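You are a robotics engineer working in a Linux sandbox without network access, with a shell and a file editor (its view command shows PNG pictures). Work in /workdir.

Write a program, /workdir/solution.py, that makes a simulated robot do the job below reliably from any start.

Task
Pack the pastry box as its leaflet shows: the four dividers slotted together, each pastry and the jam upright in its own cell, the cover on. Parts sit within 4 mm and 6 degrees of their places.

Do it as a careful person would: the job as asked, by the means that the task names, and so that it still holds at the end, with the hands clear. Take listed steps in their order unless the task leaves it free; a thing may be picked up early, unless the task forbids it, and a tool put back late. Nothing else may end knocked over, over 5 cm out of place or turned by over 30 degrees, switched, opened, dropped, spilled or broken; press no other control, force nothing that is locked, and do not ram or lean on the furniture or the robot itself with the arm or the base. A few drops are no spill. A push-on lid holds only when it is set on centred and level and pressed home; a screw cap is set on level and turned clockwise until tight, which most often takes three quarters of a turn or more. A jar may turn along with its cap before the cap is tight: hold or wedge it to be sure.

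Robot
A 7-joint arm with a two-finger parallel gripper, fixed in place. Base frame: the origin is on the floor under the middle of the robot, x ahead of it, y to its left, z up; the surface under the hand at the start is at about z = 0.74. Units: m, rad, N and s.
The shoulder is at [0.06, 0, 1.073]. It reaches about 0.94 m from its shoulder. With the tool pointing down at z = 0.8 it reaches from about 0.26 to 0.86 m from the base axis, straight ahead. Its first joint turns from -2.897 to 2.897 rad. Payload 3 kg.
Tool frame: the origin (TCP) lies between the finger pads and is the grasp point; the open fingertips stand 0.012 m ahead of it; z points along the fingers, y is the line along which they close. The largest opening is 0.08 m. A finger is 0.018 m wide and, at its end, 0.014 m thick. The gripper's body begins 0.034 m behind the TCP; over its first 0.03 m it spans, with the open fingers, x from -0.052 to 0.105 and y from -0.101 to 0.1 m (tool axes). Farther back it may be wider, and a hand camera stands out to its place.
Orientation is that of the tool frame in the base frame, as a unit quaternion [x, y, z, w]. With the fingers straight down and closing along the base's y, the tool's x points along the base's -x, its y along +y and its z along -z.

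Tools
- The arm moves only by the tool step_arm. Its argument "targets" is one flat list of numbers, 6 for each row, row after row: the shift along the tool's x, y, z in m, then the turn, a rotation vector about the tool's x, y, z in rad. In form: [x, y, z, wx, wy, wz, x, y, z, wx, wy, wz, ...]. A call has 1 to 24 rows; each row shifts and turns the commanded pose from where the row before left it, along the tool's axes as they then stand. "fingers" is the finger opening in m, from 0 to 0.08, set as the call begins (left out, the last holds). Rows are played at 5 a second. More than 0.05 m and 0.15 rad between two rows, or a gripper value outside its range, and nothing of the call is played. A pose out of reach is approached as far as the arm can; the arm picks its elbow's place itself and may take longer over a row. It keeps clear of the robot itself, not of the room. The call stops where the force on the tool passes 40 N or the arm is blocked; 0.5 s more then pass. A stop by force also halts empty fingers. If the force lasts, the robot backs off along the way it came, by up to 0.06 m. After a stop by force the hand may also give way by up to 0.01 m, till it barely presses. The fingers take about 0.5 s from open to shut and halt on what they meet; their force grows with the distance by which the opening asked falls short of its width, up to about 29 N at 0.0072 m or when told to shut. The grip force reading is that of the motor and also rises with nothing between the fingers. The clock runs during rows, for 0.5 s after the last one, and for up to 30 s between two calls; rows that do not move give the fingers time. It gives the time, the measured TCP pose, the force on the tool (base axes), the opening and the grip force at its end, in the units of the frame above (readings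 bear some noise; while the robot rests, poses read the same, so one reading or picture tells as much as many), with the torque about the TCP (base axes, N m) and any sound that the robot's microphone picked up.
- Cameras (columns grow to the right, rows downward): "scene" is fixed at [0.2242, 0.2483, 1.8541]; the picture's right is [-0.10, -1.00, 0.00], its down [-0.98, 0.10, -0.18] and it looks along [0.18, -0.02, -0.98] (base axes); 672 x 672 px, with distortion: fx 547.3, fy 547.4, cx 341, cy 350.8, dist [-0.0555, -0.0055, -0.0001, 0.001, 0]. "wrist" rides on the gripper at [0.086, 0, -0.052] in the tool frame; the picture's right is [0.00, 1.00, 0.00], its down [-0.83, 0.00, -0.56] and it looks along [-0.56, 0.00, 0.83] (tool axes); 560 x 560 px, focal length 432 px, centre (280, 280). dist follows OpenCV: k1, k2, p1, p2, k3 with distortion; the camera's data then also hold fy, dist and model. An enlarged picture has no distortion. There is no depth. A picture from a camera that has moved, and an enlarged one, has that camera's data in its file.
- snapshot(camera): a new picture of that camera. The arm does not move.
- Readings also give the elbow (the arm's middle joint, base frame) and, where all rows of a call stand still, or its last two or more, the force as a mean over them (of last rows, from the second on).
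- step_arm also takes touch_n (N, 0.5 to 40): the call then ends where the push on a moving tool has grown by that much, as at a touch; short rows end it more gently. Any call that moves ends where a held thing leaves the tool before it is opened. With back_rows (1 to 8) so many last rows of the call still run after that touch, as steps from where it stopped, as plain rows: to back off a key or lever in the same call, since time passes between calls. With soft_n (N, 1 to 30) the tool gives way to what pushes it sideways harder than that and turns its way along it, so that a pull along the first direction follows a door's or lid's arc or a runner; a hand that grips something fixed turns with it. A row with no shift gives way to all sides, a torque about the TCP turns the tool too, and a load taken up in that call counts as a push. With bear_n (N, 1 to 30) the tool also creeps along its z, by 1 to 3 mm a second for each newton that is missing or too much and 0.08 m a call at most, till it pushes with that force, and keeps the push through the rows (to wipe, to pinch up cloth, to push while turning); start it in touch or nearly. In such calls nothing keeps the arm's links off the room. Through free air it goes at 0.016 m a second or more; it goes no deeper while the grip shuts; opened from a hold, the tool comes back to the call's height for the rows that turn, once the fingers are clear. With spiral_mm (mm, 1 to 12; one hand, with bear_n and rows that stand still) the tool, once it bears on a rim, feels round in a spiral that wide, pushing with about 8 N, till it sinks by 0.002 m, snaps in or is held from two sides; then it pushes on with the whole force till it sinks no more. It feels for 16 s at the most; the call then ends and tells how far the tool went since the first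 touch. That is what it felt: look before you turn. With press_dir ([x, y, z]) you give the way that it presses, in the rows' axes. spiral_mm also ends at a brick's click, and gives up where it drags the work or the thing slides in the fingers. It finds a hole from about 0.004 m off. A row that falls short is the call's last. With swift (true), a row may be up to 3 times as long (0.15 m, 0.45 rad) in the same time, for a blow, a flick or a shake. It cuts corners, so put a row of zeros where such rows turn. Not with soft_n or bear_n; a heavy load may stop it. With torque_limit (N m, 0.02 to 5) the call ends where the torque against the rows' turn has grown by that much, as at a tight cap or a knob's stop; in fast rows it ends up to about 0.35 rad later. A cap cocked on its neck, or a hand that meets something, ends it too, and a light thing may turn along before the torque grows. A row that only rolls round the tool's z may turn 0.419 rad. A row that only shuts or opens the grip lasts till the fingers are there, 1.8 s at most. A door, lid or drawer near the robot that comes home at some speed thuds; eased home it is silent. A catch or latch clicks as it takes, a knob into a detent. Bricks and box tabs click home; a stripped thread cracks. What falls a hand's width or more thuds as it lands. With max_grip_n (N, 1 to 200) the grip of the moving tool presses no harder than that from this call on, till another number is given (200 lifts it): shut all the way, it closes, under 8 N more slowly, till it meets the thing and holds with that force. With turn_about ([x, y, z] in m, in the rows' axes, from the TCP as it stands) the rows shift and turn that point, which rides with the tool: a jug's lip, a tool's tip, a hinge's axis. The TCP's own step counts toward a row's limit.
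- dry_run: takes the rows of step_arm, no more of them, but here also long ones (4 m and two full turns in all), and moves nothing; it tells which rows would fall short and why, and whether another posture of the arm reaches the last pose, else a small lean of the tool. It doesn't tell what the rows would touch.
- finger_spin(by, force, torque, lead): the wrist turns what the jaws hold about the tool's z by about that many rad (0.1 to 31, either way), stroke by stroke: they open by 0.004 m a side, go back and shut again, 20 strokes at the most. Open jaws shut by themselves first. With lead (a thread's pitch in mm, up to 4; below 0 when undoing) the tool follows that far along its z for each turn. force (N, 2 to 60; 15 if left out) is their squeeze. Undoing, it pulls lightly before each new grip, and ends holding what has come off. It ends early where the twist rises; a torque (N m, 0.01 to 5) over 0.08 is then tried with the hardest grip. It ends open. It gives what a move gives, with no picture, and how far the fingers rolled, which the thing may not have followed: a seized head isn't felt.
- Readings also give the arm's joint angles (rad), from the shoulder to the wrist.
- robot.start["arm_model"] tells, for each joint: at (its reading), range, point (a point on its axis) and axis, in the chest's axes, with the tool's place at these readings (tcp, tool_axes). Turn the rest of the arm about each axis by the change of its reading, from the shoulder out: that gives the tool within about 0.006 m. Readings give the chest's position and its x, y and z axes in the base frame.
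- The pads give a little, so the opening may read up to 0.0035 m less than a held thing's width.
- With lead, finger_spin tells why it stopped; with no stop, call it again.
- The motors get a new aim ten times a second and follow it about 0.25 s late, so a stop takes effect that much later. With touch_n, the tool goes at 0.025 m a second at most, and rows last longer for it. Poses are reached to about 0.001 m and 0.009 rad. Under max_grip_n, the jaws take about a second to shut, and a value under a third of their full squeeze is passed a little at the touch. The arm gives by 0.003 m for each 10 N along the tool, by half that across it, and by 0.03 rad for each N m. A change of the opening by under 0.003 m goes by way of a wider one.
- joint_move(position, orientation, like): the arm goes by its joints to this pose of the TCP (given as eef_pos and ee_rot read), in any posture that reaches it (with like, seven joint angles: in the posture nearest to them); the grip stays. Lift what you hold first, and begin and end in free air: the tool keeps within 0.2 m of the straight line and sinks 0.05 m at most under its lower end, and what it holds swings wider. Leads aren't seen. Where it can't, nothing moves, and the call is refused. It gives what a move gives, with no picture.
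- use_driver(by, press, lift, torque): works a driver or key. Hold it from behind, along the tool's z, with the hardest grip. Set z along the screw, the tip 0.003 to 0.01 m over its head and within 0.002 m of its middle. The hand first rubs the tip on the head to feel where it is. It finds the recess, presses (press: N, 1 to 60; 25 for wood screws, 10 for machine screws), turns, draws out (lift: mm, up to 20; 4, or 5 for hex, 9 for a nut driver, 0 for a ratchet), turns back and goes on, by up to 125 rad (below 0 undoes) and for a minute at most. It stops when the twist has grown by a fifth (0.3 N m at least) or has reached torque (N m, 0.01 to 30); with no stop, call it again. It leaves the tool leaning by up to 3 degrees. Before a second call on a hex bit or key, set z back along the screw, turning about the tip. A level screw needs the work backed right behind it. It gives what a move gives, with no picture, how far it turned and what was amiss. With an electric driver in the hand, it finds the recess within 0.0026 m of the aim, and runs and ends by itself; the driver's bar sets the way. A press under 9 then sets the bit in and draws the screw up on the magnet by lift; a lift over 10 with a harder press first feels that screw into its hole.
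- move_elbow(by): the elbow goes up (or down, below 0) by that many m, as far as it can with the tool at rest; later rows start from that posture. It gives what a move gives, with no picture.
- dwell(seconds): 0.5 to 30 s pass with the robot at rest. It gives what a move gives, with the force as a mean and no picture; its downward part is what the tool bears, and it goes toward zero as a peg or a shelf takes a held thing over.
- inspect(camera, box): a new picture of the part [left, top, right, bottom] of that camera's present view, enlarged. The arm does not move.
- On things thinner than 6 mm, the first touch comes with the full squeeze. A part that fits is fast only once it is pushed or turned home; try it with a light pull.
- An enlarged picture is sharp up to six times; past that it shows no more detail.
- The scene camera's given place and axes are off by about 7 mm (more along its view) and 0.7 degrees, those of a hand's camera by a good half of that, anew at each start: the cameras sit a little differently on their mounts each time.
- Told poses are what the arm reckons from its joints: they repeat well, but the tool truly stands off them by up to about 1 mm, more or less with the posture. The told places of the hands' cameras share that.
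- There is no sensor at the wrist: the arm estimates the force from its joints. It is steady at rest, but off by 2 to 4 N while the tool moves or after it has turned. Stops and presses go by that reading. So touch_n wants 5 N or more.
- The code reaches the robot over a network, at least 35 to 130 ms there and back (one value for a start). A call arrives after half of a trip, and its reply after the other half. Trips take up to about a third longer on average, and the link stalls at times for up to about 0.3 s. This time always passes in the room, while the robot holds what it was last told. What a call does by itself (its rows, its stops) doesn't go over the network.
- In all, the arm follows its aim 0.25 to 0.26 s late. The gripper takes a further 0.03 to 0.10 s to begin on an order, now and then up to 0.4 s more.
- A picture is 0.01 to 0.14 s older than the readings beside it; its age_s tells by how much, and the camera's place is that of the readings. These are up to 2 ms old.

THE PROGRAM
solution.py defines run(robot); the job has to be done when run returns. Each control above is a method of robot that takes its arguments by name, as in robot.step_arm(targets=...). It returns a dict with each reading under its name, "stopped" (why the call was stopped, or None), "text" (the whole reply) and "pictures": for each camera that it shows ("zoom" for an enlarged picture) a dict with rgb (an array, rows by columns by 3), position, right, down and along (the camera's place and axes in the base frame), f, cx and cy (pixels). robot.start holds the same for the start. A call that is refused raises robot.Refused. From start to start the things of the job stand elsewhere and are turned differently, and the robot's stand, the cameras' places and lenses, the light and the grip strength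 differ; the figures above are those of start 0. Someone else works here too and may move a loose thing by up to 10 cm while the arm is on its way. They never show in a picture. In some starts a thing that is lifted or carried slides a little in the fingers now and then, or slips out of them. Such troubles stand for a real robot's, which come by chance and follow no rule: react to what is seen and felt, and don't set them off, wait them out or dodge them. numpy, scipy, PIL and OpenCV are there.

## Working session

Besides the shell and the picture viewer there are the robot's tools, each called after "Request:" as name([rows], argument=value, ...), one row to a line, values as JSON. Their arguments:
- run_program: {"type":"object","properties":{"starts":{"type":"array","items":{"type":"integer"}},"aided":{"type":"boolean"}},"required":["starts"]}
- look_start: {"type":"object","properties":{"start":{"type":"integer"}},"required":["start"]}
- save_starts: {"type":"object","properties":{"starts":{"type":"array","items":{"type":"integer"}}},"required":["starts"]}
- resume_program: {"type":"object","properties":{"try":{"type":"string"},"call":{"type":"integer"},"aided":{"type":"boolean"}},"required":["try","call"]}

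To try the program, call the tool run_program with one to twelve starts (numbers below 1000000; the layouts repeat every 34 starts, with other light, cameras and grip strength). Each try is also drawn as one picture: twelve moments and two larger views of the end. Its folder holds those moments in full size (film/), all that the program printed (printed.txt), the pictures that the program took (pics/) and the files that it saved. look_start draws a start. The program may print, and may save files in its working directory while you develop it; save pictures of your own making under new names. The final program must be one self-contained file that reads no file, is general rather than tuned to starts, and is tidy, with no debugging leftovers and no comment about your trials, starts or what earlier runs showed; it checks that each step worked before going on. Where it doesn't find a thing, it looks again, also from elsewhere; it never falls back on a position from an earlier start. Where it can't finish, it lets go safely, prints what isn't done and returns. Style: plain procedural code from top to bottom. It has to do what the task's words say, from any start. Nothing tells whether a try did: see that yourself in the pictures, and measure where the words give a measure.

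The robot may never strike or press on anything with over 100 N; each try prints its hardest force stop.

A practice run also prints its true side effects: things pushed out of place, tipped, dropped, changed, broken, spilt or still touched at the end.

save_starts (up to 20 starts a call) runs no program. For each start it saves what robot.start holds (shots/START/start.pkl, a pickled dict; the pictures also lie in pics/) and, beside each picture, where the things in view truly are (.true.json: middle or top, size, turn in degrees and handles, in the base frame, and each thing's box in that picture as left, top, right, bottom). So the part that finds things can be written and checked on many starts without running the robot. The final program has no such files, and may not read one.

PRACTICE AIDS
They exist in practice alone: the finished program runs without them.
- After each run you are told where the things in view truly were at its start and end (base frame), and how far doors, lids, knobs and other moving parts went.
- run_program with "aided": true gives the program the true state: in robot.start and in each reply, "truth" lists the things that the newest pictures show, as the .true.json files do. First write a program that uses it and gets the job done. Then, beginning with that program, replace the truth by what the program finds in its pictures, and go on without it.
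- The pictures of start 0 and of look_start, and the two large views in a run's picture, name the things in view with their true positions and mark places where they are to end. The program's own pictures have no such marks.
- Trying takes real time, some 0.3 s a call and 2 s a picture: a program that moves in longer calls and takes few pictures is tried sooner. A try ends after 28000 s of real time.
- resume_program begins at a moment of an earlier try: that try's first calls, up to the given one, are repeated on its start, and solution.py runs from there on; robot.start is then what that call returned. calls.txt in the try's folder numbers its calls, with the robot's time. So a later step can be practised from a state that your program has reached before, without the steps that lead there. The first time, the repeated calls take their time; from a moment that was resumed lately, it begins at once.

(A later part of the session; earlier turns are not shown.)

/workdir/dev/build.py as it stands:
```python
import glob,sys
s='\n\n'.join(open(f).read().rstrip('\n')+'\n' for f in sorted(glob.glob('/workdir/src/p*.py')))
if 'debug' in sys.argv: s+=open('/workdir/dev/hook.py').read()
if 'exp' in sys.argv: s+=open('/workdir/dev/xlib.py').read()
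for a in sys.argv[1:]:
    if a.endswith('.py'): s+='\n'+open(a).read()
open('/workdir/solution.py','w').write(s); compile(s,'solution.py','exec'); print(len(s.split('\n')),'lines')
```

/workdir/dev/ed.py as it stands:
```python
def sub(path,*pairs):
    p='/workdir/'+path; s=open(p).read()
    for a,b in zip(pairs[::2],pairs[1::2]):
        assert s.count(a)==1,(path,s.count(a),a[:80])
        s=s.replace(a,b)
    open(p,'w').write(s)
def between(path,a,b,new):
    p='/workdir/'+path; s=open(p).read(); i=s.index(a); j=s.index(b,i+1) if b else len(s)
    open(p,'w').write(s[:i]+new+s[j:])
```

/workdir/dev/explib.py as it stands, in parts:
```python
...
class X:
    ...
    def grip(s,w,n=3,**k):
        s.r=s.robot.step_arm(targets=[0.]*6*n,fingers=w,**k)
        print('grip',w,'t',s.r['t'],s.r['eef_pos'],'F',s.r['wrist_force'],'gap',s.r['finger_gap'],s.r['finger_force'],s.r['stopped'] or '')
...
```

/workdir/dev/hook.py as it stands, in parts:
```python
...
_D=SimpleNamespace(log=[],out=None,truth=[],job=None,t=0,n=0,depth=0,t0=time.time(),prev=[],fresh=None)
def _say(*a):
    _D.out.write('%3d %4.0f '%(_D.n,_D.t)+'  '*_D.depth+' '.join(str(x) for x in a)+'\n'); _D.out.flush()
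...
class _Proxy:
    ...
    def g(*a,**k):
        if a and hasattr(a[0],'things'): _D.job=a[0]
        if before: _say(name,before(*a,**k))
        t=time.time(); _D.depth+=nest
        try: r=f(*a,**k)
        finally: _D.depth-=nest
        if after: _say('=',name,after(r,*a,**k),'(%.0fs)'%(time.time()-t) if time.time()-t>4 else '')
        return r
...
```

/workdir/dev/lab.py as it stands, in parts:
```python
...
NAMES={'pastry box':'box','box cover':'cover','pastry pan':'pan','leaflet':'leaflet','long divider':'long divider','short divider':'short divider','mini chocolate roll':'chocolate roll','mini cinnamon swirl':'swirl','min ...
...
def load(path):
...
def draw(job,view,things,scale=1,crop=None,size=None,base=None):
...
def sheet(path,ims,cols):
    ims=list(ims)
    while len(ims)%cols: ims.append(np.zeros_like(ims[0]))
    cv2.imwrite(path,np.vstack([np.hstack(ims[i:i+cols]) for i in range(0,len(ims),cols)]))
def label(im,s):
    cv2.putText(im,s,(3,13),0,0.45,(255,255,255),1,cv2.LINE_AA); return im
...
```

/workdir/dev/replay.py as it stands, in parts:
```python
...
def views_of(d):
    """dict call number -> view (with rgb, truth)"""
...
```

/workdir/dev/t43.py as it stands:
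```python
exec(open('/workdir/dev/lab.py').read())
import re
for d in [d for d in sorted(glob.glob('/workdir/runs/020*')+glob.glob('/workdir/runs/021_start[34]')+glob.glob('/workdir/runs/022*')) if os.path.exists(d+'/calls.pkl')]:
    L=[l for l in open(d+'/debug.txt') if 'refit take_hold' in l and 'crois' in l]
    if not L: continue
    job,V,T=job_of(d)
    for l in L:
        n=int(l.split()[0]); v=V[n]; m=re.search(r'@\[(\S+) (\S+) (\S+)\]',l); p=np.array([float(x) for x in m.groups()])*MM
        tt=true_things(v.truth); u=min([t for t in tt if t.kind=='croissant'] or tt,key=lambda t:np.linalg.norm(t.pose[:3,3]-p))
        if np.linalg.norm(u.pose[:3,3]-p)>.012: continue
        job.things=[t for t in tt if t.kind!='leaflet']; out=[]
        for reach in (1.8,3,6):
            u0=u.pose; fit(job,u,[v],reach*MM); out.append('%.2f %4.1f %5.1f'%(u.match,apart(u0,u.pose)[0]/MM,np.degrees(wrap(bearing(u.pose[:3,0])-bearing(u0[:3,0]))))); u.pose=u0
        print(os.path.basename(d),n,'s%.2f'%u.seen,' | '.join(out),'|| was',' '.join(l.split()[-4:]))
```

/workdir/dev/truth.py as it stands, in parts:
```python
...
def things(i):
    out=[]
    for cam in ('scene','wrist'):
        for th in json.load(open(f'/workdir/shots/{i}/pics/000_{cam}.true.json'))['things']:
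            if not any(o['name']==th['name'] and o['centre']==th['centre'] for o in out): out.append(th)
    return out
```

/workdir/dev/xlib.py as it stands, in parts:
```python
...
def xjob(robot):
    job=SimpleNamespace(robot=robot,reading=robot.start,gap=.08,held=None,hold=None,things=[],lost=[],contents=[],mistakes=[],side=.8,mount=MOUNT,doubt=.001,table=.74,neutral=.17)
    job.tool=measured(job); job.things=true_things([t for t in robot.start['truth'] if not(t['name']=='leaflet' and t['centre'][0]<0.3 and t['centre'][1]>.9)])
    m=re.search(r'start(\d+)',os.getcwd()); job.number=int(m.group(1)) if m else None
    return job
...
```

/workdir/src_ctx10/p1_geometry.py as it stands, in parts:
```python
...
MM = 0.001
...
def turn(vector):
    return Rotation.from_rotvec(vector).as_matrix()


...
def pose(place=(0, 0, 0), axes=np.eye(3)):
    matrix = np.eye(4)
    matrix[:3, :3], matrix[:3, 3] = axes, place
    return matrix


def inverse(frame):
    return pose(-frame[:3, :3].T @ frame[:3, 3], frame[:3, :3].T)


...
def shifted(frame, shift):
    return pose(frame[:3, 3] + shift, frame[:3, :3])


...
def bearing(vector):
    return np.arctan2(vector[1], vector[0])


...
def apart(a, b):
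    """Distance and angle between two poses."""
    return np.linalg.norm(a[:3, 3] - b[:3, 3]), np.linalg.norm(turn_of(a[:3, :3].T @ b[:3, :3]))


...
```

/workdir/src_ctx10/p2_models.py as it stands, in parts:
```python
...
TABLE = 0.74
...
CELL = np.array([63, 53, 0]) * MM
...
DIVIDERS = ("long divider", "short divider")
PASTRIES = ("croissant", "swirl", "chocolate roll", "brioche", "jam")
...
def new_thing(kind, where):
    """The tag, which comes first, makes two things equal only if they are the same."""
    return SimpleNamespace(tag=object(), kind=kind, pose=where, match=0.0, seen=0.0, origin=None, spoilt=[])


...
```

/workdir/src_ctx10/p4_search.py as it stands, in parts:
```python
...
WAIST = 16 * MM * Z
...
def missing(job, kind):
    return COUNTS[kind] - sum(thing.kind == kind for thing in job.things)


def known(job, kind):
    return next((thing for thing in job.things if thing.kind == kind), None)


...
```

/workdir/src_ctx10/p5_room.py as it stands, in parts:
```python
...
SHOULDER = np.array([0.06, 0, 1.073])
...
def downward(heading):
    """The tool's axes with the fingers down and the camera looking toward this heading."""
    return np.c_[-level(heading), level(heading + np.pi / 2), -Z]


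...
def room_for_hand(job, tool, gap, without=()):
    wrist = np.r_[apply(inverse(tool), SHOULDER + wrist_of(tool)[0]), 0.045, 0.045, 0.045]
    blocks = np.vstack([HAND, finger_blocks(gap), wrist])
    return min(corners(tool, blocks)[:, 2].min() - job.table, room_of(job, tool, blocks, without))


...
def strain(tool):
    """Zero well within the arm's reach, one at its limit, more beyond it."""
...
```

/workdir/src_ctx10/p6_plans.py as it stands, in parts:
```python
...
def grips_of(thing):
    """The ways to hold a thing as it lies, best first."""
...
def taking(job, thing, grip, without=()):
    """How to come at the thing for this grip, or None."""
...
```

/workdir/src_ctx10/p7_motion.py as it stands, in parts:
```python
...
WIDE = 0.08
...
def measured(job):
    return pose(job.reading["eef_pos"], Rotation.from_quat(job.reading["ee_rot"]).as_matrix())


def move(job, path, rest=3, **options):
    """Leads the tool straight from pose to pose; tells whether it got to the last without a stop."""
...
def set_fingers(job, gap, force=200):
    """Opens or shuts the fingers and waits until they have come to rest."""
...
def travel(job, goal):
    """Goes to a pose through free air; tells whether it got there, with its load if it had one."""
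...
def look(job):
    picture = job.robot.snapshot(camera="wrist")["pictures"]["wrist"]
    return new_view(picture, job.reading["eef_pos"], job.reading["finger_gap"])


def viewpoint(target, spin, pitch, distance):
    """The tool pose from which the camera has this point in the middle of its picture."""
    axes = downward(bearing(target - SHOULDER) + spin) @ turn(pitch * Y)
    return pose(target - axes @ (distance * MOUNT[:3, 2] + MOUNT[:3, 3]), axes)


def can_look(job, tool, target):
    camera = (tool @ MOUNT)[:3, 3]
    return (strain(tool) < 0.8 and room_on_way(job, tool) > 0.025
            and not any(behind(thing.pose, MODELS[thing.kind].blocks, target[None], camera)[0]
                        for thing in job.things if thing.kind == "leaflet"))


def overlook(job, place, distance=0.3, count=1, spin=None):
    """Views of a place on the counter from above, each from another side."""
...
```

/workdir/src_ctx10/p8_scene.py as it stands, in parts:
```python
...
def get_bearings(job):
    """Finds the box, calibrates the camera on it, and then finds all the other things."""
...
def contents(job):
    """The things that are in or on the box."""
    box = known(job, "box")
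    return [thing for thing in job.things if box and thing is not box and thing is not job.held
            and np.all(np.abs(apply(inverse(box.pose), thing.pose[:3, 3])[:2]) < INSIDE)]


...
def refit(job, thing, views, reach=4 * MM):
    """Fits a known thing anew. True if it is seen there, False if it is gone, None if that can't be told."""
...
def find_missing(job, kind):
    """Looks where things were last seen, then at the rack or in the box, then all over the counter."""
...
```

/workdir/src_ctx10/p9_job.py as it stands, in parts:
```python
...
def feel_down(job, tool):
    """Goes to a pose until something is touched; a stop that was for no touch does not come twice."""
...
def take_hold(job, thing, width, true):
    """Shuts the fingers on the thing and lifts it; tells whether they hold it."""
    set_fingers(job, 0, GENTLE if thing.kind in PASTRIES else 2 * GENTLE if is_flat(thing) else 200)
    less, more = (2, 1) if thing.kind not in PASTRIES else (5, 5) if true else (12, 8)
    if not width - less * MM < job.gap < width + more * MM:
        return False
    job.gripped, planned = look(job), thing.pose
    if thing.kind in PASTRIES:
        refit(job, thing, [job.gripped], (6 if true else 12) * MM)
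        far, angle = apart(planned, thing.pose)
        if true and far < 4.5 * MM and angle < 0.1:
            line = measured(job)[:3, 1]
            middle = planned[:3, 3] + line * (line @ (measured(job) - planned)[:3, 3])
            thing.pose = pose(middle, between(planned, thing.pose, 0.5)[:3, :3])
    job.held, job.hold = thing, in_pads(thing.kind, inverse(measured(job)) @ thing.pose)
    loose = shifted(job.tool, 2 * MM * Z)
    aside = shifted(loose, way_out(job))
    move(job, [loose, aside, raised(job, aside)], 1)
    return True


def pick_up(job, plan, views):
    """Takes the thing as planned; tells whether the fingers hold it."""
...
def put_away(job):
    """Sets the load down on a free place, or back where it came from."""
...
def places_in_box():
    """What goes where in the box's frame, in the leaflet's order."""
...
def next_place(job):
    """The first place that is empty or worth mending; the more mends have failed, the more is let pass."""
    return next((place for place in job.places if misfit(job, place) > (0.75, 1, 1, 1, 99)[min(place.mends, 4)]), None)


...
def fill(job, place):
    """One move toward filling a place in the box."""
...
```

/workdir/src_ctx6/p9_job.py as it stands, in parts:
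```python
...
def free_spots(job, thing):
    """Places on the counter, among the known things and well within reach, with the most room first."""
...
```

```bash
cd /workdir && sed -i "s#        tt=true_things(v.truth);#        if not v.truth: continue\n        tt=true_things(v.truth);#" dev/t43.py && python dev/t43.py > /tmp/o.txt; wc -l /tmp/o.txt; cat /tmp/o.txt | cut -c1-130 | awk '{ if ($NF>3.5 || $6>3 || $6<-3 || $14>3 || $14<-3) print }'; grep -H "refit take_hold" runs/02[012]*/debug.txt | grep crois| awk '{n=NF; if ($n>4.5) print}' | cut -c1-150
```

```text
50 /tmp/o.txt
020_start23 614 s0.83 0.71  1.8   1.0 | 0.68  2.0   2.6 | 0.69  2.1   3.2 || was 2deg moved 0.5 1.1
020_start4 151 s0.37 0.72  0.5   1.2 | 0.75  0.2   5.2 | 0.78  0.8  -3.7 || was 6deg moved 0.4 7.1
020_start4 316 s0.84 0.74  0.1   2.9 | 0.75  0.2   3.4 | 0.74  0.2   3.2 || was 3deg moved 1.4 4.8
020_start7 334 s0.49 0.74  3.4  -1.0 | 0.76  3.6  -0.5 | 0.77  3.7   0.2 || was tilt2 moved 5.3 6.7
020_start7 354 s0.61 0.71  0.6   1.1 | 0.72  0.7   2.5 | 0.71  0.6   1.2 || was 14deg moved 0.7 14.1
021_start4 411 s0.81 0.73  0.9   0.8 | 0.73  0.9   1.3 | 0.73  0.9   0.7 || was 1deg moved 3.4 5.3
022_start10 674 s0.84 0.69  1.0  -0.3 | 0.70  1.1   0.1 | 0.69  1.2   1.1 || was 9deg moved 1.2 9.1
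022_start21 341 s0.80 0.73  2.1   0.3 | 0.73  2.1   0.1 | 0.73  2.1   0.1 || was -8deg moved 2.3 6.9
022_start24 198 s0.85 0.68  1.4   0.8 | 0.69  1.4   1.6 | 0.69  1.4   1.7 || was 1deg moved 1.4 5.9
022_start26 343 s0.84 0.74  0.6   2.7 | 0.74  0.6   3.1 | 0.74  0.6   3.1 || was 3deg moved 0.2 1.7
runs/020_start4/debug.txt:151  291     refit take_hold True crois@[507 112 740] m0.75 s0.39 err[0 0 0] 6deg moved 0.4 7.1
runs/020_start4/debug.txt:316  607     refit take_hold True crois@[87 497 740] m0.75 s0.84 err[0 0 0] 3deg moved 1.4 4.8
runs/020_start7/debug.txt:334  594     refit take_hold True crois@[744 299 740] m0.79 s0.49 err[0 1 0] -0deg tilt2 moved 5.3 6.7
runs/020_start7/debug.txt:354  635     refit take_hold True crois@[746 304 740] m0.80 s0.51 err[-1 1 0] 14deg moved 0.7 14.1
runs/021_start11/debug.txt:151  315     refit take_hold True crois@[500 165 740] m0.77 s0.78 err[-1 -1 -0] -1deg tilt1 moved 5.5 6.3
runs/021_start11/debug.txt:349  679     refit take_hold True crois@[622 427 740] m0.65 s0.66 err[-7 -6 -0] 0deg moved 4.5 15.5
runs/021_start15/debug.txt:324  616     refit take_hold True crois@[835 154 740] m0.74 s0.90 err[0 -1 -0] 3deg moved 6.7 7.1
runs/021_start4/debug.txt:411  773     refit take_hold True crois@[524 376 742] m0.71 s0.81 err[-0 -0 1] 1deg moved 3.4 5.3
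runs/022_start10/debug.txt:674 1478     refit take_hold True crois@[593 279 741] m0.70 s0.87 err[-1 -1 -0] 9deg moved 1.2 9.1
runs/022_start16/debug.txt:230  503     refit take_hold True crois@[690 292 769] m0.55 s0.88 err[-116 -53 7] -85deg moved 2.5 13.8
runs/022_start21/debug.txt:341  639     refit take_hold True crois@[658 239 741] m0.61 s0.84 err[-1 3 0] -8deg moved 2.3 6.9
runs/022_start24/debug.txt:198  423     refit take_hold True crois@[689 266 741] m0.68 s0.85 err[1 -1 0] 1deg moved 1.4 5.9
```

```bash
cd /workdir && python - <<'E'
import sys; sys.path.insert(0,'dev')
from ed import *
sub('src/p9_job.py','''    job.gripped, planned = look(job), thing.pose
    if thing.kind in PASTRIES:
        refit(job, thing, [job.gripped], (6 if true else 12) * MM)
        far, angle = apart(planned, thing.pose)
        if true and far < 4.5 * MM and angle < 0.1:
            line = measured(job)[:3, 1]
            middle = planned[:3, 3] + line * (line @ (measured(job) - planned)[:3, 3])
            thing.pose = pose(middle, between(planned, thing.pose, 0.5)[:3, :3])
''','''    if thing.kind in PASTRIES:
        job.gripped, line = look(job), measured(job)[:3, 1]
        thing.pose = centred = shifted(thing.pose, line * (line @ (measured(job) - thing.pose)[:3, 3]))
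        there = refit(job, thing, [job.gripped], 0 if true else 12 * MM)
        far, angle = apart(centred, thing.pose)
        if true:
            thing.pose = pose(centred[:3, 3], between(centred, thing.pose, 0.5)[:3, :3])
            if there is False or far > 4.5 * MM or angle > 0.1:
                return False
''')
E
cat > dev/x5.py <<'E'
def close_views(job,target):
    views=[]
    for spin in (-1.5,0,1.5,3):
        for pitch,dist in ((-0.15,.18),(0,.2),(0.15,.22),(.3,.22)):
            tool=viewpoint(target,spin,pitch,dist)
            if can_look(job,tool,target):
                if travel(job,tool): views.append(look(job))
                break
    return views
def _run(robot):
    job=xjob(robot); job.gap=robot.start['finger_gap']; job.riders=[]; job.surveys=0; job.doubt=4*MM; job.things=[]; job.gripped=None
    scene = robot.start["pictures"]["scene"] if 'scene' in robot.start['pictures'] else robot.snapshot(camera='scene')['pictures']['scene']
    aim = scene["position"] + np.array(scene["along"]) * (TABLE - scene["position"][2]) / scene["along"][2]; job.side=bearing(aim-SHOULDER)
    get_bearings(job); box=known(job,'box'); rng=np.random.default_rng(job.number); items=[]
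    for p in places_in_box()[:4]: job.things.append(new_thing(p.kind,box.pose@p.pose))
    cells=list(rng.permutation(9))
    todo=[t for t in job.things if t.kind in PASTRIES]
    for rnd in range(2):
      for i,thing in enumerate(todo):
        set_fingers(job,WIDE)
        if rnd==0:
            plans=[SimpleNamespace(thing=thing,grip=g,take=k,spot=None,cost=0) for g in grips_of(thing) if g.cost<1.6 and (k:=taking(job,thing,g))][:40]
            if not plans: continue
            plan=min(plans,key=lambda p:p.take.cost-p.grip.pose[0,2]*0+3*p.grip.pose[2,0]*-1*-1)
            if not pick_up(job,plan,[]): _say('nopick'); continue
        else:
            c=getattr(thing,'c',None)
            if c is None or c[2]>.775 or thing in contents(job): continue
            ok=False
            for a in rng.permutation(12)*np.pi/6:
                tool=pose(np.r_[c[:2],max(c[2]+.006,job.table+.018)],downward(a))
                if strain(tool)<.8 and room_for_hand(job,tool,.066,[thing])>.003: ok=True; break
            if not ok or not travel(job,shifted(tool,.07*Z)): continue
            set_fingers(job,.066); feel_down(job,tool); set_fingers(job,0,6)
            if job.gap<.015: set_fingers(job,.06); move(job,[shifted(job.tool,.07*Z)]); continue
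            thing.pose=pose(c-WAIST); job.held=thing; job.hold=inverse(job.tool)@thing.pose; move(job,[shifted(job.tool,.07*Z)])
            if not job.held: job.things.append(thing); continue
        if rnd==0 and i%3==0: spots=[box.pose@pose(CELL*(k%3-1,k//3-1,0)+rng.uniform(-.012,.012,3)*(1,1,0)+.02*Z) for k in [cells.pop()]]
        else: spots=[s for s in free_spots(job,thing) if .46<np.hypot(s[0,3]-.06,s[1,3])<.7 and cv2.pointPolygonTest(cv2.convexHull(np.float32([o.pose[:2,3] for o in job.things])),tuple(s[:2,3]),True)>.03] or free_spots(job,thing)
        found=None
        for pitch,up,spot,spin in itertools.product((75,62,50),(.05,.06,.07),spots[:3],rng.permutation([2.4,2.7,3.0,3.3,2.0])):
            tool=pose(spot[:3,3]+up*Z,downward(bearing(spot[:3,3]-SHOULDER)+spin)@turn(np.radians(pitch)*Y)@turn(rng.uniform(-.15,.15)*X))
            if strain(tool)<.5 and room_for_hand(job,tool,.06,[thing])>.004: found=tool; break
        if found is None: _say('nospot'); put_away(job); continue
        travel(job,shifted(found,.05*Z)); move(job,[found],touch_n=8); job.held=None; set_fingers(job,.07); move(job,[shifted(job.tool,.08*Z)]); set_fingers(job,WIDE)
        if thing not in job.things: job.things.append(thing)
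        thing.pose=pose(np.r_[found[:2,3],job.table]); n0=_D.n
        overlook(job,found[:3,3],.34,2)
        name=[k for k,v in NAMES.items() if v==thing.kind][0]
        T=[t for t in _D.truth if t['name']==name]
        if not T: job.things.remove(thing); thing.c=None; continue
        t=min(T,key=lambda t:np.linalg.norm(np.array(t['centre'])-found[:3,3])); thing.c=np.array(t['centre']); thing.pose=pose(thing.c-WAIST)
        n1=_D.n; close_views(job,thing.c)
        items.append(dict(kind=thing.kind,calls=(n0,n1,_D.n),truth=t,things=[(o.kind,o.pose) for o in job.things if o is not thing],mount=job.mount,table=job.table,neutral=job.neutral))
        _say('ITEM',thing.kind,pitch,t['centre'],t['tilt'],'inbox' if thing in contents(job) else ''); pickle.dump(items,open('items.pkl','wb'))
E
python - <<'E'
import re
s=open('/workdir/dev/x5.py').read()
s=s.replace("key=lambda p:p.take.cost-p.grip.pose[0,2]*0+3*p.grip.pose[2,0]*-1*-1","key=lambda p:p.take.cost-3*p.grip.pose[2,0]")
open('/workdir/dev/x5.py','w').write(s)
E
python - <<'E'
exec(open('/workdir/dev/lab.py').read())
print(downward(0)@turn(np.radians(-24)*Y))
E
python dev/build.py debug exp dev/x5.py
```

```text
[[-0.9135  0.      0.4067]
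 [ 0.      1.      0.    ]
 [-0.4067  0.     -0.9135]]
2187 lines
```

```bash
cd /workdir && python - <<'E'
s=open('/workdir/dev/x5.py').read()
s=s.replace("p.take.cost-3*p.grip.pose[2,0]","p.take.cost+3*p.grip.pose[2,0]")
s=s.replace("    for p in places_in_box()[:4]: job.things.append(new_thing(p.kind,box.pose@p.pose))\n","""    job.places=places_in_box()
    for _ in range(7):
        place=next_place(job)
        if place.kind not in DIVIDERS: break
        if job.lost or missing(job,place.kind): find_missing(job,place.kind)
        fill(job,place)
""")
open('/workdir/dev/x5.py','w').write(s)
E
python dev/build.py debug exp dev/x5.py
```

```text
2192 lines
```

Request:
run_program(starts=[0,16,21,22,18,27], aided=true)

```text
start 0: the program ran to its end; ended at 1186 s after 596 calls; force stops 0; side effects: none; picture: runs/023_start0/film.png
truly, at the start (base frame, m): pastry box middle [0.475, 0.412, 0.752], turned -45.0 degrees; long divider middle [0.289, 0.581, 0.752], turned -45.0 degrees; short divider middle [0.336, 0.619, 0.752], turned -45.0 degrees; long divider middle [0.315, 0.598, 0.752], turned -45.0 degrees; short divider middle [0.357, 0.64, 0.752], turned -45.0 degrees; mini chocolate roll middle [0.48, 0.045, 0.755], turned 37.0 degrees; mini cinnamon swirl middle [0.385, 0.275, 0.755], turned 16.0 degrees; mini croissant middle [0.34, 0.211, 0.756], turned -3.0 degrees; mini brioche middle [0.834, 0.157, 0.759], turned 75.0 degrees; mini jam pot middle [0.677, -0.013, 0.761], turned -83.0 degrees; mini brioche middle [0.595, 0.1, 0.761], turned 8.0 degrees; mini croissant middle [0.594, 0.218, 0.757], turned -6.0 degrees; mini cinnamon swirl middle [0.54, -0.026, 0.755], turned -25.0 degrees; mini chocolate roll middle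 [0.776, 0.207, 0.755], turned -155.0 degrees; box cover middle [0.15, 0.5, 0.779], turned 154.0 degrees; pastry pan middle [0.617, 0.14, 0.753], turned -45.0 degrees
truly, at the end (base frame, m): pastry box middle [0.475, 0.412, 0.752], turned -45.0 degrees; long divider middle [0.457, 0.393, 0.753], turned -45.0 degrees; short divider middle [0.498, 0.39, 0.753], turned -135.0 degrees; long divider middle [0.494, 0.431, 0.753], turned -45.0 degrees; short divider middle [0.453, 0.434, 0.753], turned 45.0 degrees; mini chocolate roll middle [0.48, 0.045, 0.755], turned 37.0 degrees; mini cinnamon swirl middle [0.376, 0.24, 0.755], turned -66.0 degrees; mini croissant middle [0.404, 0.171, 0.754], turned -131.0 degrees; mini brioche middle [0.397, 0.429, 0.758], turned 35.0 degrees; mini jam pot middle [0.629, 0.195, 0.762], turned -30.0 degrees; mini brioche middle [0.504, 0.255, 0.759], turned -48.0 degrees; mini croissant middle [0.51, 0.446, 0.759], turned -27.0 degrees; mini cinnamon swirl middle [0.558, 0.142, 0.755], turned -24.0 degrees; mini chocolate roll middle [0.451, 0.371, 0.766], turned -32.0 degrees; box cover middle [0.15, 0.5, 0.779], turned 154.0 degrees; pastry pan middle [0.617, 0.14, 0.753], turned -45.0 degrees

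start 16: the program ran to its end; ended at 1012 s after 517 calls; force stops 0; side effects: none; picture: runs/023_start16/film.png
truly, at the start (base frame, m): pastry box middle [0.502, 0.401, 0.752], turned -47.0 degrees; long divider middle [0.329, 0.612, 0.752], turned -45.0 degrees; short divider middle [0.371, 0.654, 0.752], turned -45.0 degrees; long divider middle [0.35, 0.633, 0.752], turned -45.0 degrees; short divider middle [0.392, 0.675, 0.752], turned -45.0 degrees; mini chocolate roll middle [0.579, 0.218, 0.757], turned 10.0 degrees; mini cinnamon swirl middle [0.285, 0.395, 0.755], turned -132.0 degrees; mini croissant middle [0.795, 0.356, 0.756], turned 96.0 degrees; mini brioche middle [0.481, 0.106, 0.759], turned -31.0 degrees; mini jam pot middle [0.564, 0.016, 0.761], turned 95.0 degrees; mini brioche middle [0.429, 0.252, 0.759], turned -177.0 degrees; mini croissant middle [0.752, 0.168, 0.757], turned 141.0 degrees; mini cinnamon swirl middle [0.679, 0.092, 0.756], turned 132.0 degrees; mini chocolate roll middle [0.643, 0.288, 0.757], turned 31.0 degrees; box cover middle [0.209, 0.549, 0.779], turned -129.0 degrees; feed shelf middle [0.065, 0.673, 0.75], turned 45.0 degrees
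truly, at the end (base frame, m): pastry box middle [0.503, 0.4, 0.752], turned -48.0 degrees; long divider middle [0.482, 0.383, 0.753], turned -47.0 degrees; short divider middle [0.481, 0.423, 0.753], turned 41.0 degrees; long divider middle [0.522, 0.418, 0.753], turned -47.0 degrees; short divider middle [0.524, 0.378, 0.753], turned 42.0 degrees; mini chocolate roll middle [0.579, 0.218, 0.757], turned 10.0 degrees; mini cinnamon swirl middle [0.589, 0.377, 0.763], turned -139.0 degrees; mini croissant middle [0.659, 0.258, 0.759], turned -176.0 degrees; mini brioche middle [0.501, 0.321, 0.758], turned 170.0 degrees; mini brioche middle [0.479, 0.2, 0.759], turned -140.0 degrees; mini croissant middle [0.752, 0.168, 0.757], turned 141.0 degrees; mini chocolate roll middle [0.489, 0.48, 0.758], turned 137.0 degrees; box cover middle [0.209, 0.549, 0.779], turned -129.0 degrees; pastry pan middle [0.652, 0.175, 0.753], turned -45.0 degrees; leaflet middle [0.641, 0.636, 0.873], turned -50.0 degrees

start 21: the program ran to its end; ended at 1221 s after 578 calls; force stops 0; side effects: none; picture: runs/023_start21/film.png
truly, at the start (base frame, m): pastry box middle [0.492, 0.363, 0.752], turned 76.0 degrees; long divider middle [0.295, 0.575, 0.752], turned -43.0 degrees; short divider middle [0.371, 0.583, 0.752], turned -45.0 degrees; long divider middle [0.35, 0.562, 0.752], turned -45.0 degrees; short divider middle [0.392, 0.605, 0.752], turned -45.0 degrees; mini chocolate roll middle [0.62, 0.181, 0.757], turned -134.0 degrees; mini cinnamon swirl middle [0.314, 0.239, 0.755], turned -10.0 degrees; mini croissant middle [0.659, 0.235, 0.757], turned -38.0 degrees; mini brioche middle [0.564, 0.133, 0.761], turned 156.0 degrees; mini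 jam pot middle [0.458, 0.06, 0.761], turned 153.0 degrees; mini brioche middle [0.541, -0.019, 0.759], turned 159.0 degrees; mini croissant middle [0.418, 0.143, 0.756], turned 146.0 degrees; mini cinnamon swirl middle [0.726, 0.198, 0.756], turned 8.0 degrees; mini chocolate roll middle [0.756, 0.103, 0.757], turned 29.0 degrees; box cover middle [0.228, 0.451, 0.779], turned 134.0 degrees; pastry pan middle [0.662, 0.131, 0.753], turned -42.0 degrees
truly, at the end (base frame, m): pastry box middle [0.493, 0.364, 0.752], turned 76.0 degrees; long divider middle [0.518, 0.358, 0.753], turned -103.0 degrees; short divider middle [0.499, 0.395, 0.753], turned -14.0 degrees; long divider middle [0.467, 0.37, 0.753], turned -103.0 degrees; short divider middle [0.485, 0.333, 0.753], turned -14.0 degrees; mini chocolate roll middle [0.687, 0.144, 0.765], turned 22.0 degrees; mini cinnamon swirl middle [0.352, 0.207, 0.754], turned 117.0 degrees; mini croissant middle [0.68, 0.246, 0.755], turned -100.0 degrees; mini brioche middle [0.614, 0.418, 0.759], turned -124.0 degrees; mini jam pot middle [0.676, 0.326, 0.76], turned 5.0 degrees; mini brioche middle [0.504, 0.432, 0.762], turned 49.0 degrees; mini croissant middle [0.471, 0.186, 0.755], turned 158.0 degrees; mini cinnamon swirl middle [0.638, 0.173, 0.755], turned -22.0 degrees; mini chocolate roll middle [0.756, 0.103, 0.757], turned 29.0 degrees; box cover middle [0.228, 0.451, 0.779], turned 134.0 degrees; pastry pan middle [0.662, 0.131, 0.753], turned -42.0 degrees

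start 22: the program ran to its end; ended at 1016 s after 520 calls; force stops 0; side effects: none; picture: runs/023_start22/film.png
truly, at the start (base frame, m): pastry box middle [0.431, 0.481, 0.752], turned -45.0 degrees; long divider middle [0.293, 0.691, 0.75], turned -45.0 degrees; short divider middle [0.336, 0.76, 0.752], turned -45.0 degrees; long divider middle [0.315, 0.739, 0.752], turned -45.0 degrees; short divider middle [0.357, 0.781, 0.752], turned -45.0 degrees; mini chocolate roll middle [0.599, 0.501, 0.755], turned 37.0 degrees; mini cinnamon swirl middle [0.761, 0.356, 0.755], turned 94.0 degrees; mini croissant middle [0.598, 0.331, 0.757], turned -40.0 degrees; mini brioche middle [0.499, 0.601, 0.759], turned -140.0 degrees; mini jam pot middle [0.424, 0.273, 0.761], turned 3.0 degrees; mini brioche middle [0.369, 0.333, 0.759], turned 175.0 degrees; mini croissant middle [0.644, 0.191, 0.757], turned 101.0 degrees; mini cinnamon swirl middle [0.557, 0.26, 0.756], turned 175.0 degrees; mini chocolate roll middle [0.817, 0.413, 0.755], turned 128.0 degrees; box cover middle [0.18, 0.612, 0.779], turned 117.0 degrees; pastry pan middle [0.596, 0.226, 0.753], turned -44.0 degrees
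truly, at the end (base frame, m): pastry box middle [0.429, 0.484, 0.752], turned -45.0 degrees; long divider middle [0.447, 0.503, 0.753], turned -46.0 degrees; short divider middle [0.407, 0.506, 0.753], turned -133.0 degrees; long divider middle [0.411, 0.465, 0.753], turned -46.0 degrees; short divider middle [0.451, 0.461, 0.753], turned 46.0 degrees; mini chocolate roll middle [0.601, 0.495, 0.755], turned 45.0 degrees; mini cinnamon swirl middle [0.644, 0.457, 0.76], turned -26.0 degrees; mini croissant middle [0.598, 0.331, 0.757], turned -40.0 degrees; mini brioche middle [0.384, 0.621, 0.759], turned -155.0 degrees; mini jam pot middle [0.348, 0.498, 0.763], turned 50.0 degrees; mini brioche middle [0.45, 0.316, 0.762], turned -127.0 degrees; mini croissant middle [0.43, 0.485, 0.758], turned -65.0 degrees; mini cinnamon swirl middle [0.637, 0.266, 0.755], turned -60.0 degrees; mini chocolate roll middle [0.817, 0.413, 0.755], turned 128.0 degrees; box cover middle [0.18, 0.612, 0.779], turned 117.0 degrees; pastry pan middle [0.596, 0.226, 0.753], turned -44.0 degrees

start 18: the program ran to its end; ended at 1089 s after 547 calls; force stops 0; side effects: none; picture: runs/023_start18/film.png
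truly, at the start (base frame, m): pastry box middle [0.534, 0.235, 0.752], turned 92.0 degrees; long divider middle [0.615, 0.5, 0.752], turned -90.0 degrees; short divider middle [0.675, 0.5, 0.752], turned -90.0 degrees; long divider middle [0.645, 0.5, 0.752], turned -90.0 degrees; short divider middle [0.705, 0.5, 0.752], turned -90.0 degrees; mini chocolate roll middle [0.71, -0.16, 0.755], turned 18.0 degrees; mini cinnamon swirl middle [0.698, 0.086, 0.755], turned -1.0 degrees; mini croissant middle [0.677, 0.267, 0.756], turned -94.0 degrees; mini brioche middle [0.374, 0.159, 0.759], turned 178.0 degrees; mini jam pot middle [0.727, -0.095, 0.761], turned -94.0 degrees; mini brioche middle [0.373, 0.029, 0.759], turned 174.0 degrees; mini croissant middle [0.503, 0.059, 0.757], turned -143.0 degrees; mini cinnamon swirl middle [0.612, 0.013, 0.756], turned 31.0 degrees; mini chocolate roll middle [0.489, -0.094, 0.757], turned 175.0 degrees; box cover middle [0.478, 0.466, 0.779], turned 4.0 degrees; pastry pan middle [0.525, -0.022, 0.753], turned -90.0 degrees
truly, at the end (base frame, m): pastry box middle [0.534, 0.236, 0.752], turned 92.0 degrees; long divider middle [0.561, 0.236, 0.753], turned -87.0 degrees; short divider middle [0.536, 0.205, 0.753], turned -180.0 degrees; long divider middle [0.508, 0.235, 0.753], turned -87.0 degrees; short divider middle [0.532, 0.268, 0.753], turned -179.0 degrees; mini chocolate roll middle [0.54, 0.169, 0.766], turned -52.0 degrees; mini croissant middle [0.585, 0.222, 0.758], turned -76.0 degrees; mini brioche middle [0.726, 0.151, 0.762], turned -161.0 degrees; mini jam pot middle [0.67, 0.293, 0.76], turned -140.0 degrees; mini brioche middle [0.373, 0.029, 0.759], turned 174.0 degrees; mini croissant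 middle [0.647, 0.206, 0.756], turned -55.0 degrees; mini cinnamon swirl middle [0.472, 0.304, 0.766], turned -110.0 degrees; box cover middle [0.478, 0.466, 0.779], turned 4.0 degrees; leaflet middle [0.873, 0.217, 0.873], turned -80.0 degrees; pastry pan middle [0.525, -0.022, 0.753], turned -90.0 degrees

start 27: the program ran to its end; ended at 910 s after 451 calls; force stops 0; side effects: none; picture: runs/023_start27/film.png
truly, at the start (base frame, m): pastry box middle [0.437, 0.397, 0.752], turned -49.0 degrees; long divider middle [0.293, 0.647, 0.752], turned -45.0 degrees; short divider middle [0.336, 0.689, 0.752], turned -45.0 degrees; long divider middle [0.315, 0.668, 0.752], turned -45.0 degrees; short divider middle [0.357, 0.711, 0.752], turned -45.0 degrees; mini chocolate roll middle [0.733, 0.211, 0.757], turned 43.0 degrees; mini cinnamon swirl middle [0.538, 0.254, 0.756], turned -81.0 degrees; mini croissant middle [0.798, 0.426, 0.756], turned -141.0 degrees; mini brioche middle [0.583, 0.001, 0.759], turned -76.0 degrees; mini jam pot middle [0.405, 0.239, 0.761], turned -31.0 degrees; mini brioche middle [0.709, 0.107, 0.759], turned -82.0 degrees; mini croissant middle [0.632, 0.427, 0.756], turned -31.0 degrees; mini cinnamon swirl middle [0.588, 0.173, 0.756], turned 97.0 degrees; mini chocolate roll middle [0.465, 0.137, 0.755], turned 0.0 degrees; box cover middle [0.21, 0.534, 0.779], turned 40.0 degrees; pastry pan middle [0.617, 0.211, 0.753], turned -45.0 degrees
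truly, at the end (base frame, m): pastry box middle [0.437, 0.398, 0.752], turned -49.0 degrees; long divider middle [0.417, 0.38, 0.753], turned -49.0 degrees; short divider middle [0.416, 0.421, 0.753], turned 41.0 degrees; long divider middle [0.457, 0.415, 0.753], turned -49.0 degrees; short divider middle [0.458, 0.373, 0.753], turned 41.0 degrees; mini chocolate roll middle [0.718, 0.237, 0.757], turned 37.0 degrees; mini cinnamon swirl middle [0.538, 0.254, 0.756], turned -81.0 degrees; mini croissant middle [0.798, 0.426, 0.756], turned -141.0 degrees; mini brioche middle [0.519, 0.39, 0.762], turned 146.0 degrees; mini jam pot middle [0.537, 0.207, 0.761], turned 118.0 degrees; mini brioche middle [0.632, 0.219, 0.761], turned -73.0 degrees; mini croissant middle [0.591, 0.255, 0.759], turned -73.0 degrees; mini cinnamon swirl middle [0.595, 0.42, 0.76], turned -32.0 degrees; mini chocolate roll middle [0.465, 0.137, 0.755], turned 0.0 degrees; box cover middle [0.21, 0.534, 0.779], turned 40.0 degrees; pastry pan middle [0.617, 0.211, 0.753], turned -45.0 degrees
```

```bash
cd /workdir; for d in runs/023*; do echo $d $(grep -c nopick $d/debug.txt) $(grep -c nospot $d/debug.txt) $(grep -c Traceback $d/debug.txt) $(grep ITEM $d/debug.txt | sed 's/chocolate roll/choc/' | awk '{printf "%s:%s%s ",substr($4,1,4),$9,substr($10,1,2)}'); done; grep -h -c OUT runs/023*/debug.txt
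```

```text
runs/023_start0 1 0 0 choc:83in jam:91 brio:75 brio:125in croi:98 swir:90 croi:130in swir:90 jam:180 brio:0 croi:113 swir:0 swir:175
runs/023_start16 2 1 0 brio:123in jam:91 croi:98 swir:90in choc:170in swir:89 brio:74 jam:91 croi:88 brio:0
runs/023_start18 0 2 0 choc:95in jam:180 choc:74 swir:122in brio:74 swir:90 croi:98in croi:130 jam:91 swir:90
runs/023_start21 0 0 0 brio:0 croi:98 jam:91 brio:0in choc:74 swir:89 croi:129 swir:90 croi:112 jam:91 choc:95 swir:175 swir:175
runs/023_start22 1 1 0 swir:175 swir:90 croi:135in brio:0 jam:91in brio:74 swir:138 swir:89 brio:0
runs/023_start27 2 0 0 brio:0in croi:88 brio:123 swir:90 jam:91 brio:0 swir:90 jam:91
1
1
0
0
0
1
```

```bash
cd /workdir && cat > dev/tum.py <<'E'
exec(open('/workdir/dev/lab.py').read())
def items(runs='023*'):
    for d in sorted(glob.glob('/workdir/runs/'+runs)):
        I=pickle.load(open(d+'/items.pkl','rb')); V=views_of(d)
        for k,it in enumerate(I):
            n0,n1,n2=it['calls']; o=SimpleNamespace(**it); o.name='%s.%d'%(d.split('start')[1],k)
            o.far=[V[n] for n in V if n0<n<=n1]; o.close=[V[n] for n in V if n1<n<=n2]
            for v in o.close[-1:]:
                T=[t for t in v.truth or [] if t['name']==o.truth['name']]
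                if T: o.truth=min(T,key=lambda t:np.linalg.norm(np.array(t['centre'])-o.truth['centre']))
            o.c=np.array(o.truth['centre']); o.tilt=o.truth['tilt']
            o.job=SimpleNamespace(mount=o.mount,table=o.table,neutral=o.neutral,doubt=.001,held=None,lost=[],things=[new_thing(k,p) for k,p in o.things])
            yield o
E
cat > dev/t44.py <<'E'
exec(open('/workdir/dev/tum.py').read())
I=[o for o in items()]
for g,kinds in enumerate((('croissant',),('chocolate roll','jam'),('swirl','brioche'))):
    ims=[]; seen=set()
    for o in sorted([o for o in I if o.kind in kinds],key=lambda o:(o.kind,o.tilt)):
        key=(o.kind,o.tilt//6,o.c[2]>.7625)
        if key in seen: continue
        seen.add(key)
        vs=o.far[:1]+o.close
        for j in range(5): ims.append(label(draw(o.job,vs[j],[],crop=(o.c,.04),size=170),'%s t%d'%(o.name,o.tilt) if j==0 else '') if j<len(vs) else np.zeros((170,170,3),np.uint8))
    sheet('/workdir/view/tum%d.png'%g,ims,10)
print([len(o.close) for o in I])
E
python dev/t44.py
```

```text
[4, 4, 4, 4, 4, 4, 4, 4, 4, 4, 4, 4, 4, 4, 4, 4, 4, 4, 4, 4, 4, 4, 4, 4, 4, 4, 4, 4, 4, 4, 4, 4, 4, 4, 4, 4, 4, 4, 4, 4, 4, 4, 4, 4, 4, 4, 4, 4, 4, 4, 4, 4, 4, 4, 4, 4, 4, 4, 4, 4, 4, 4, 4]
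```

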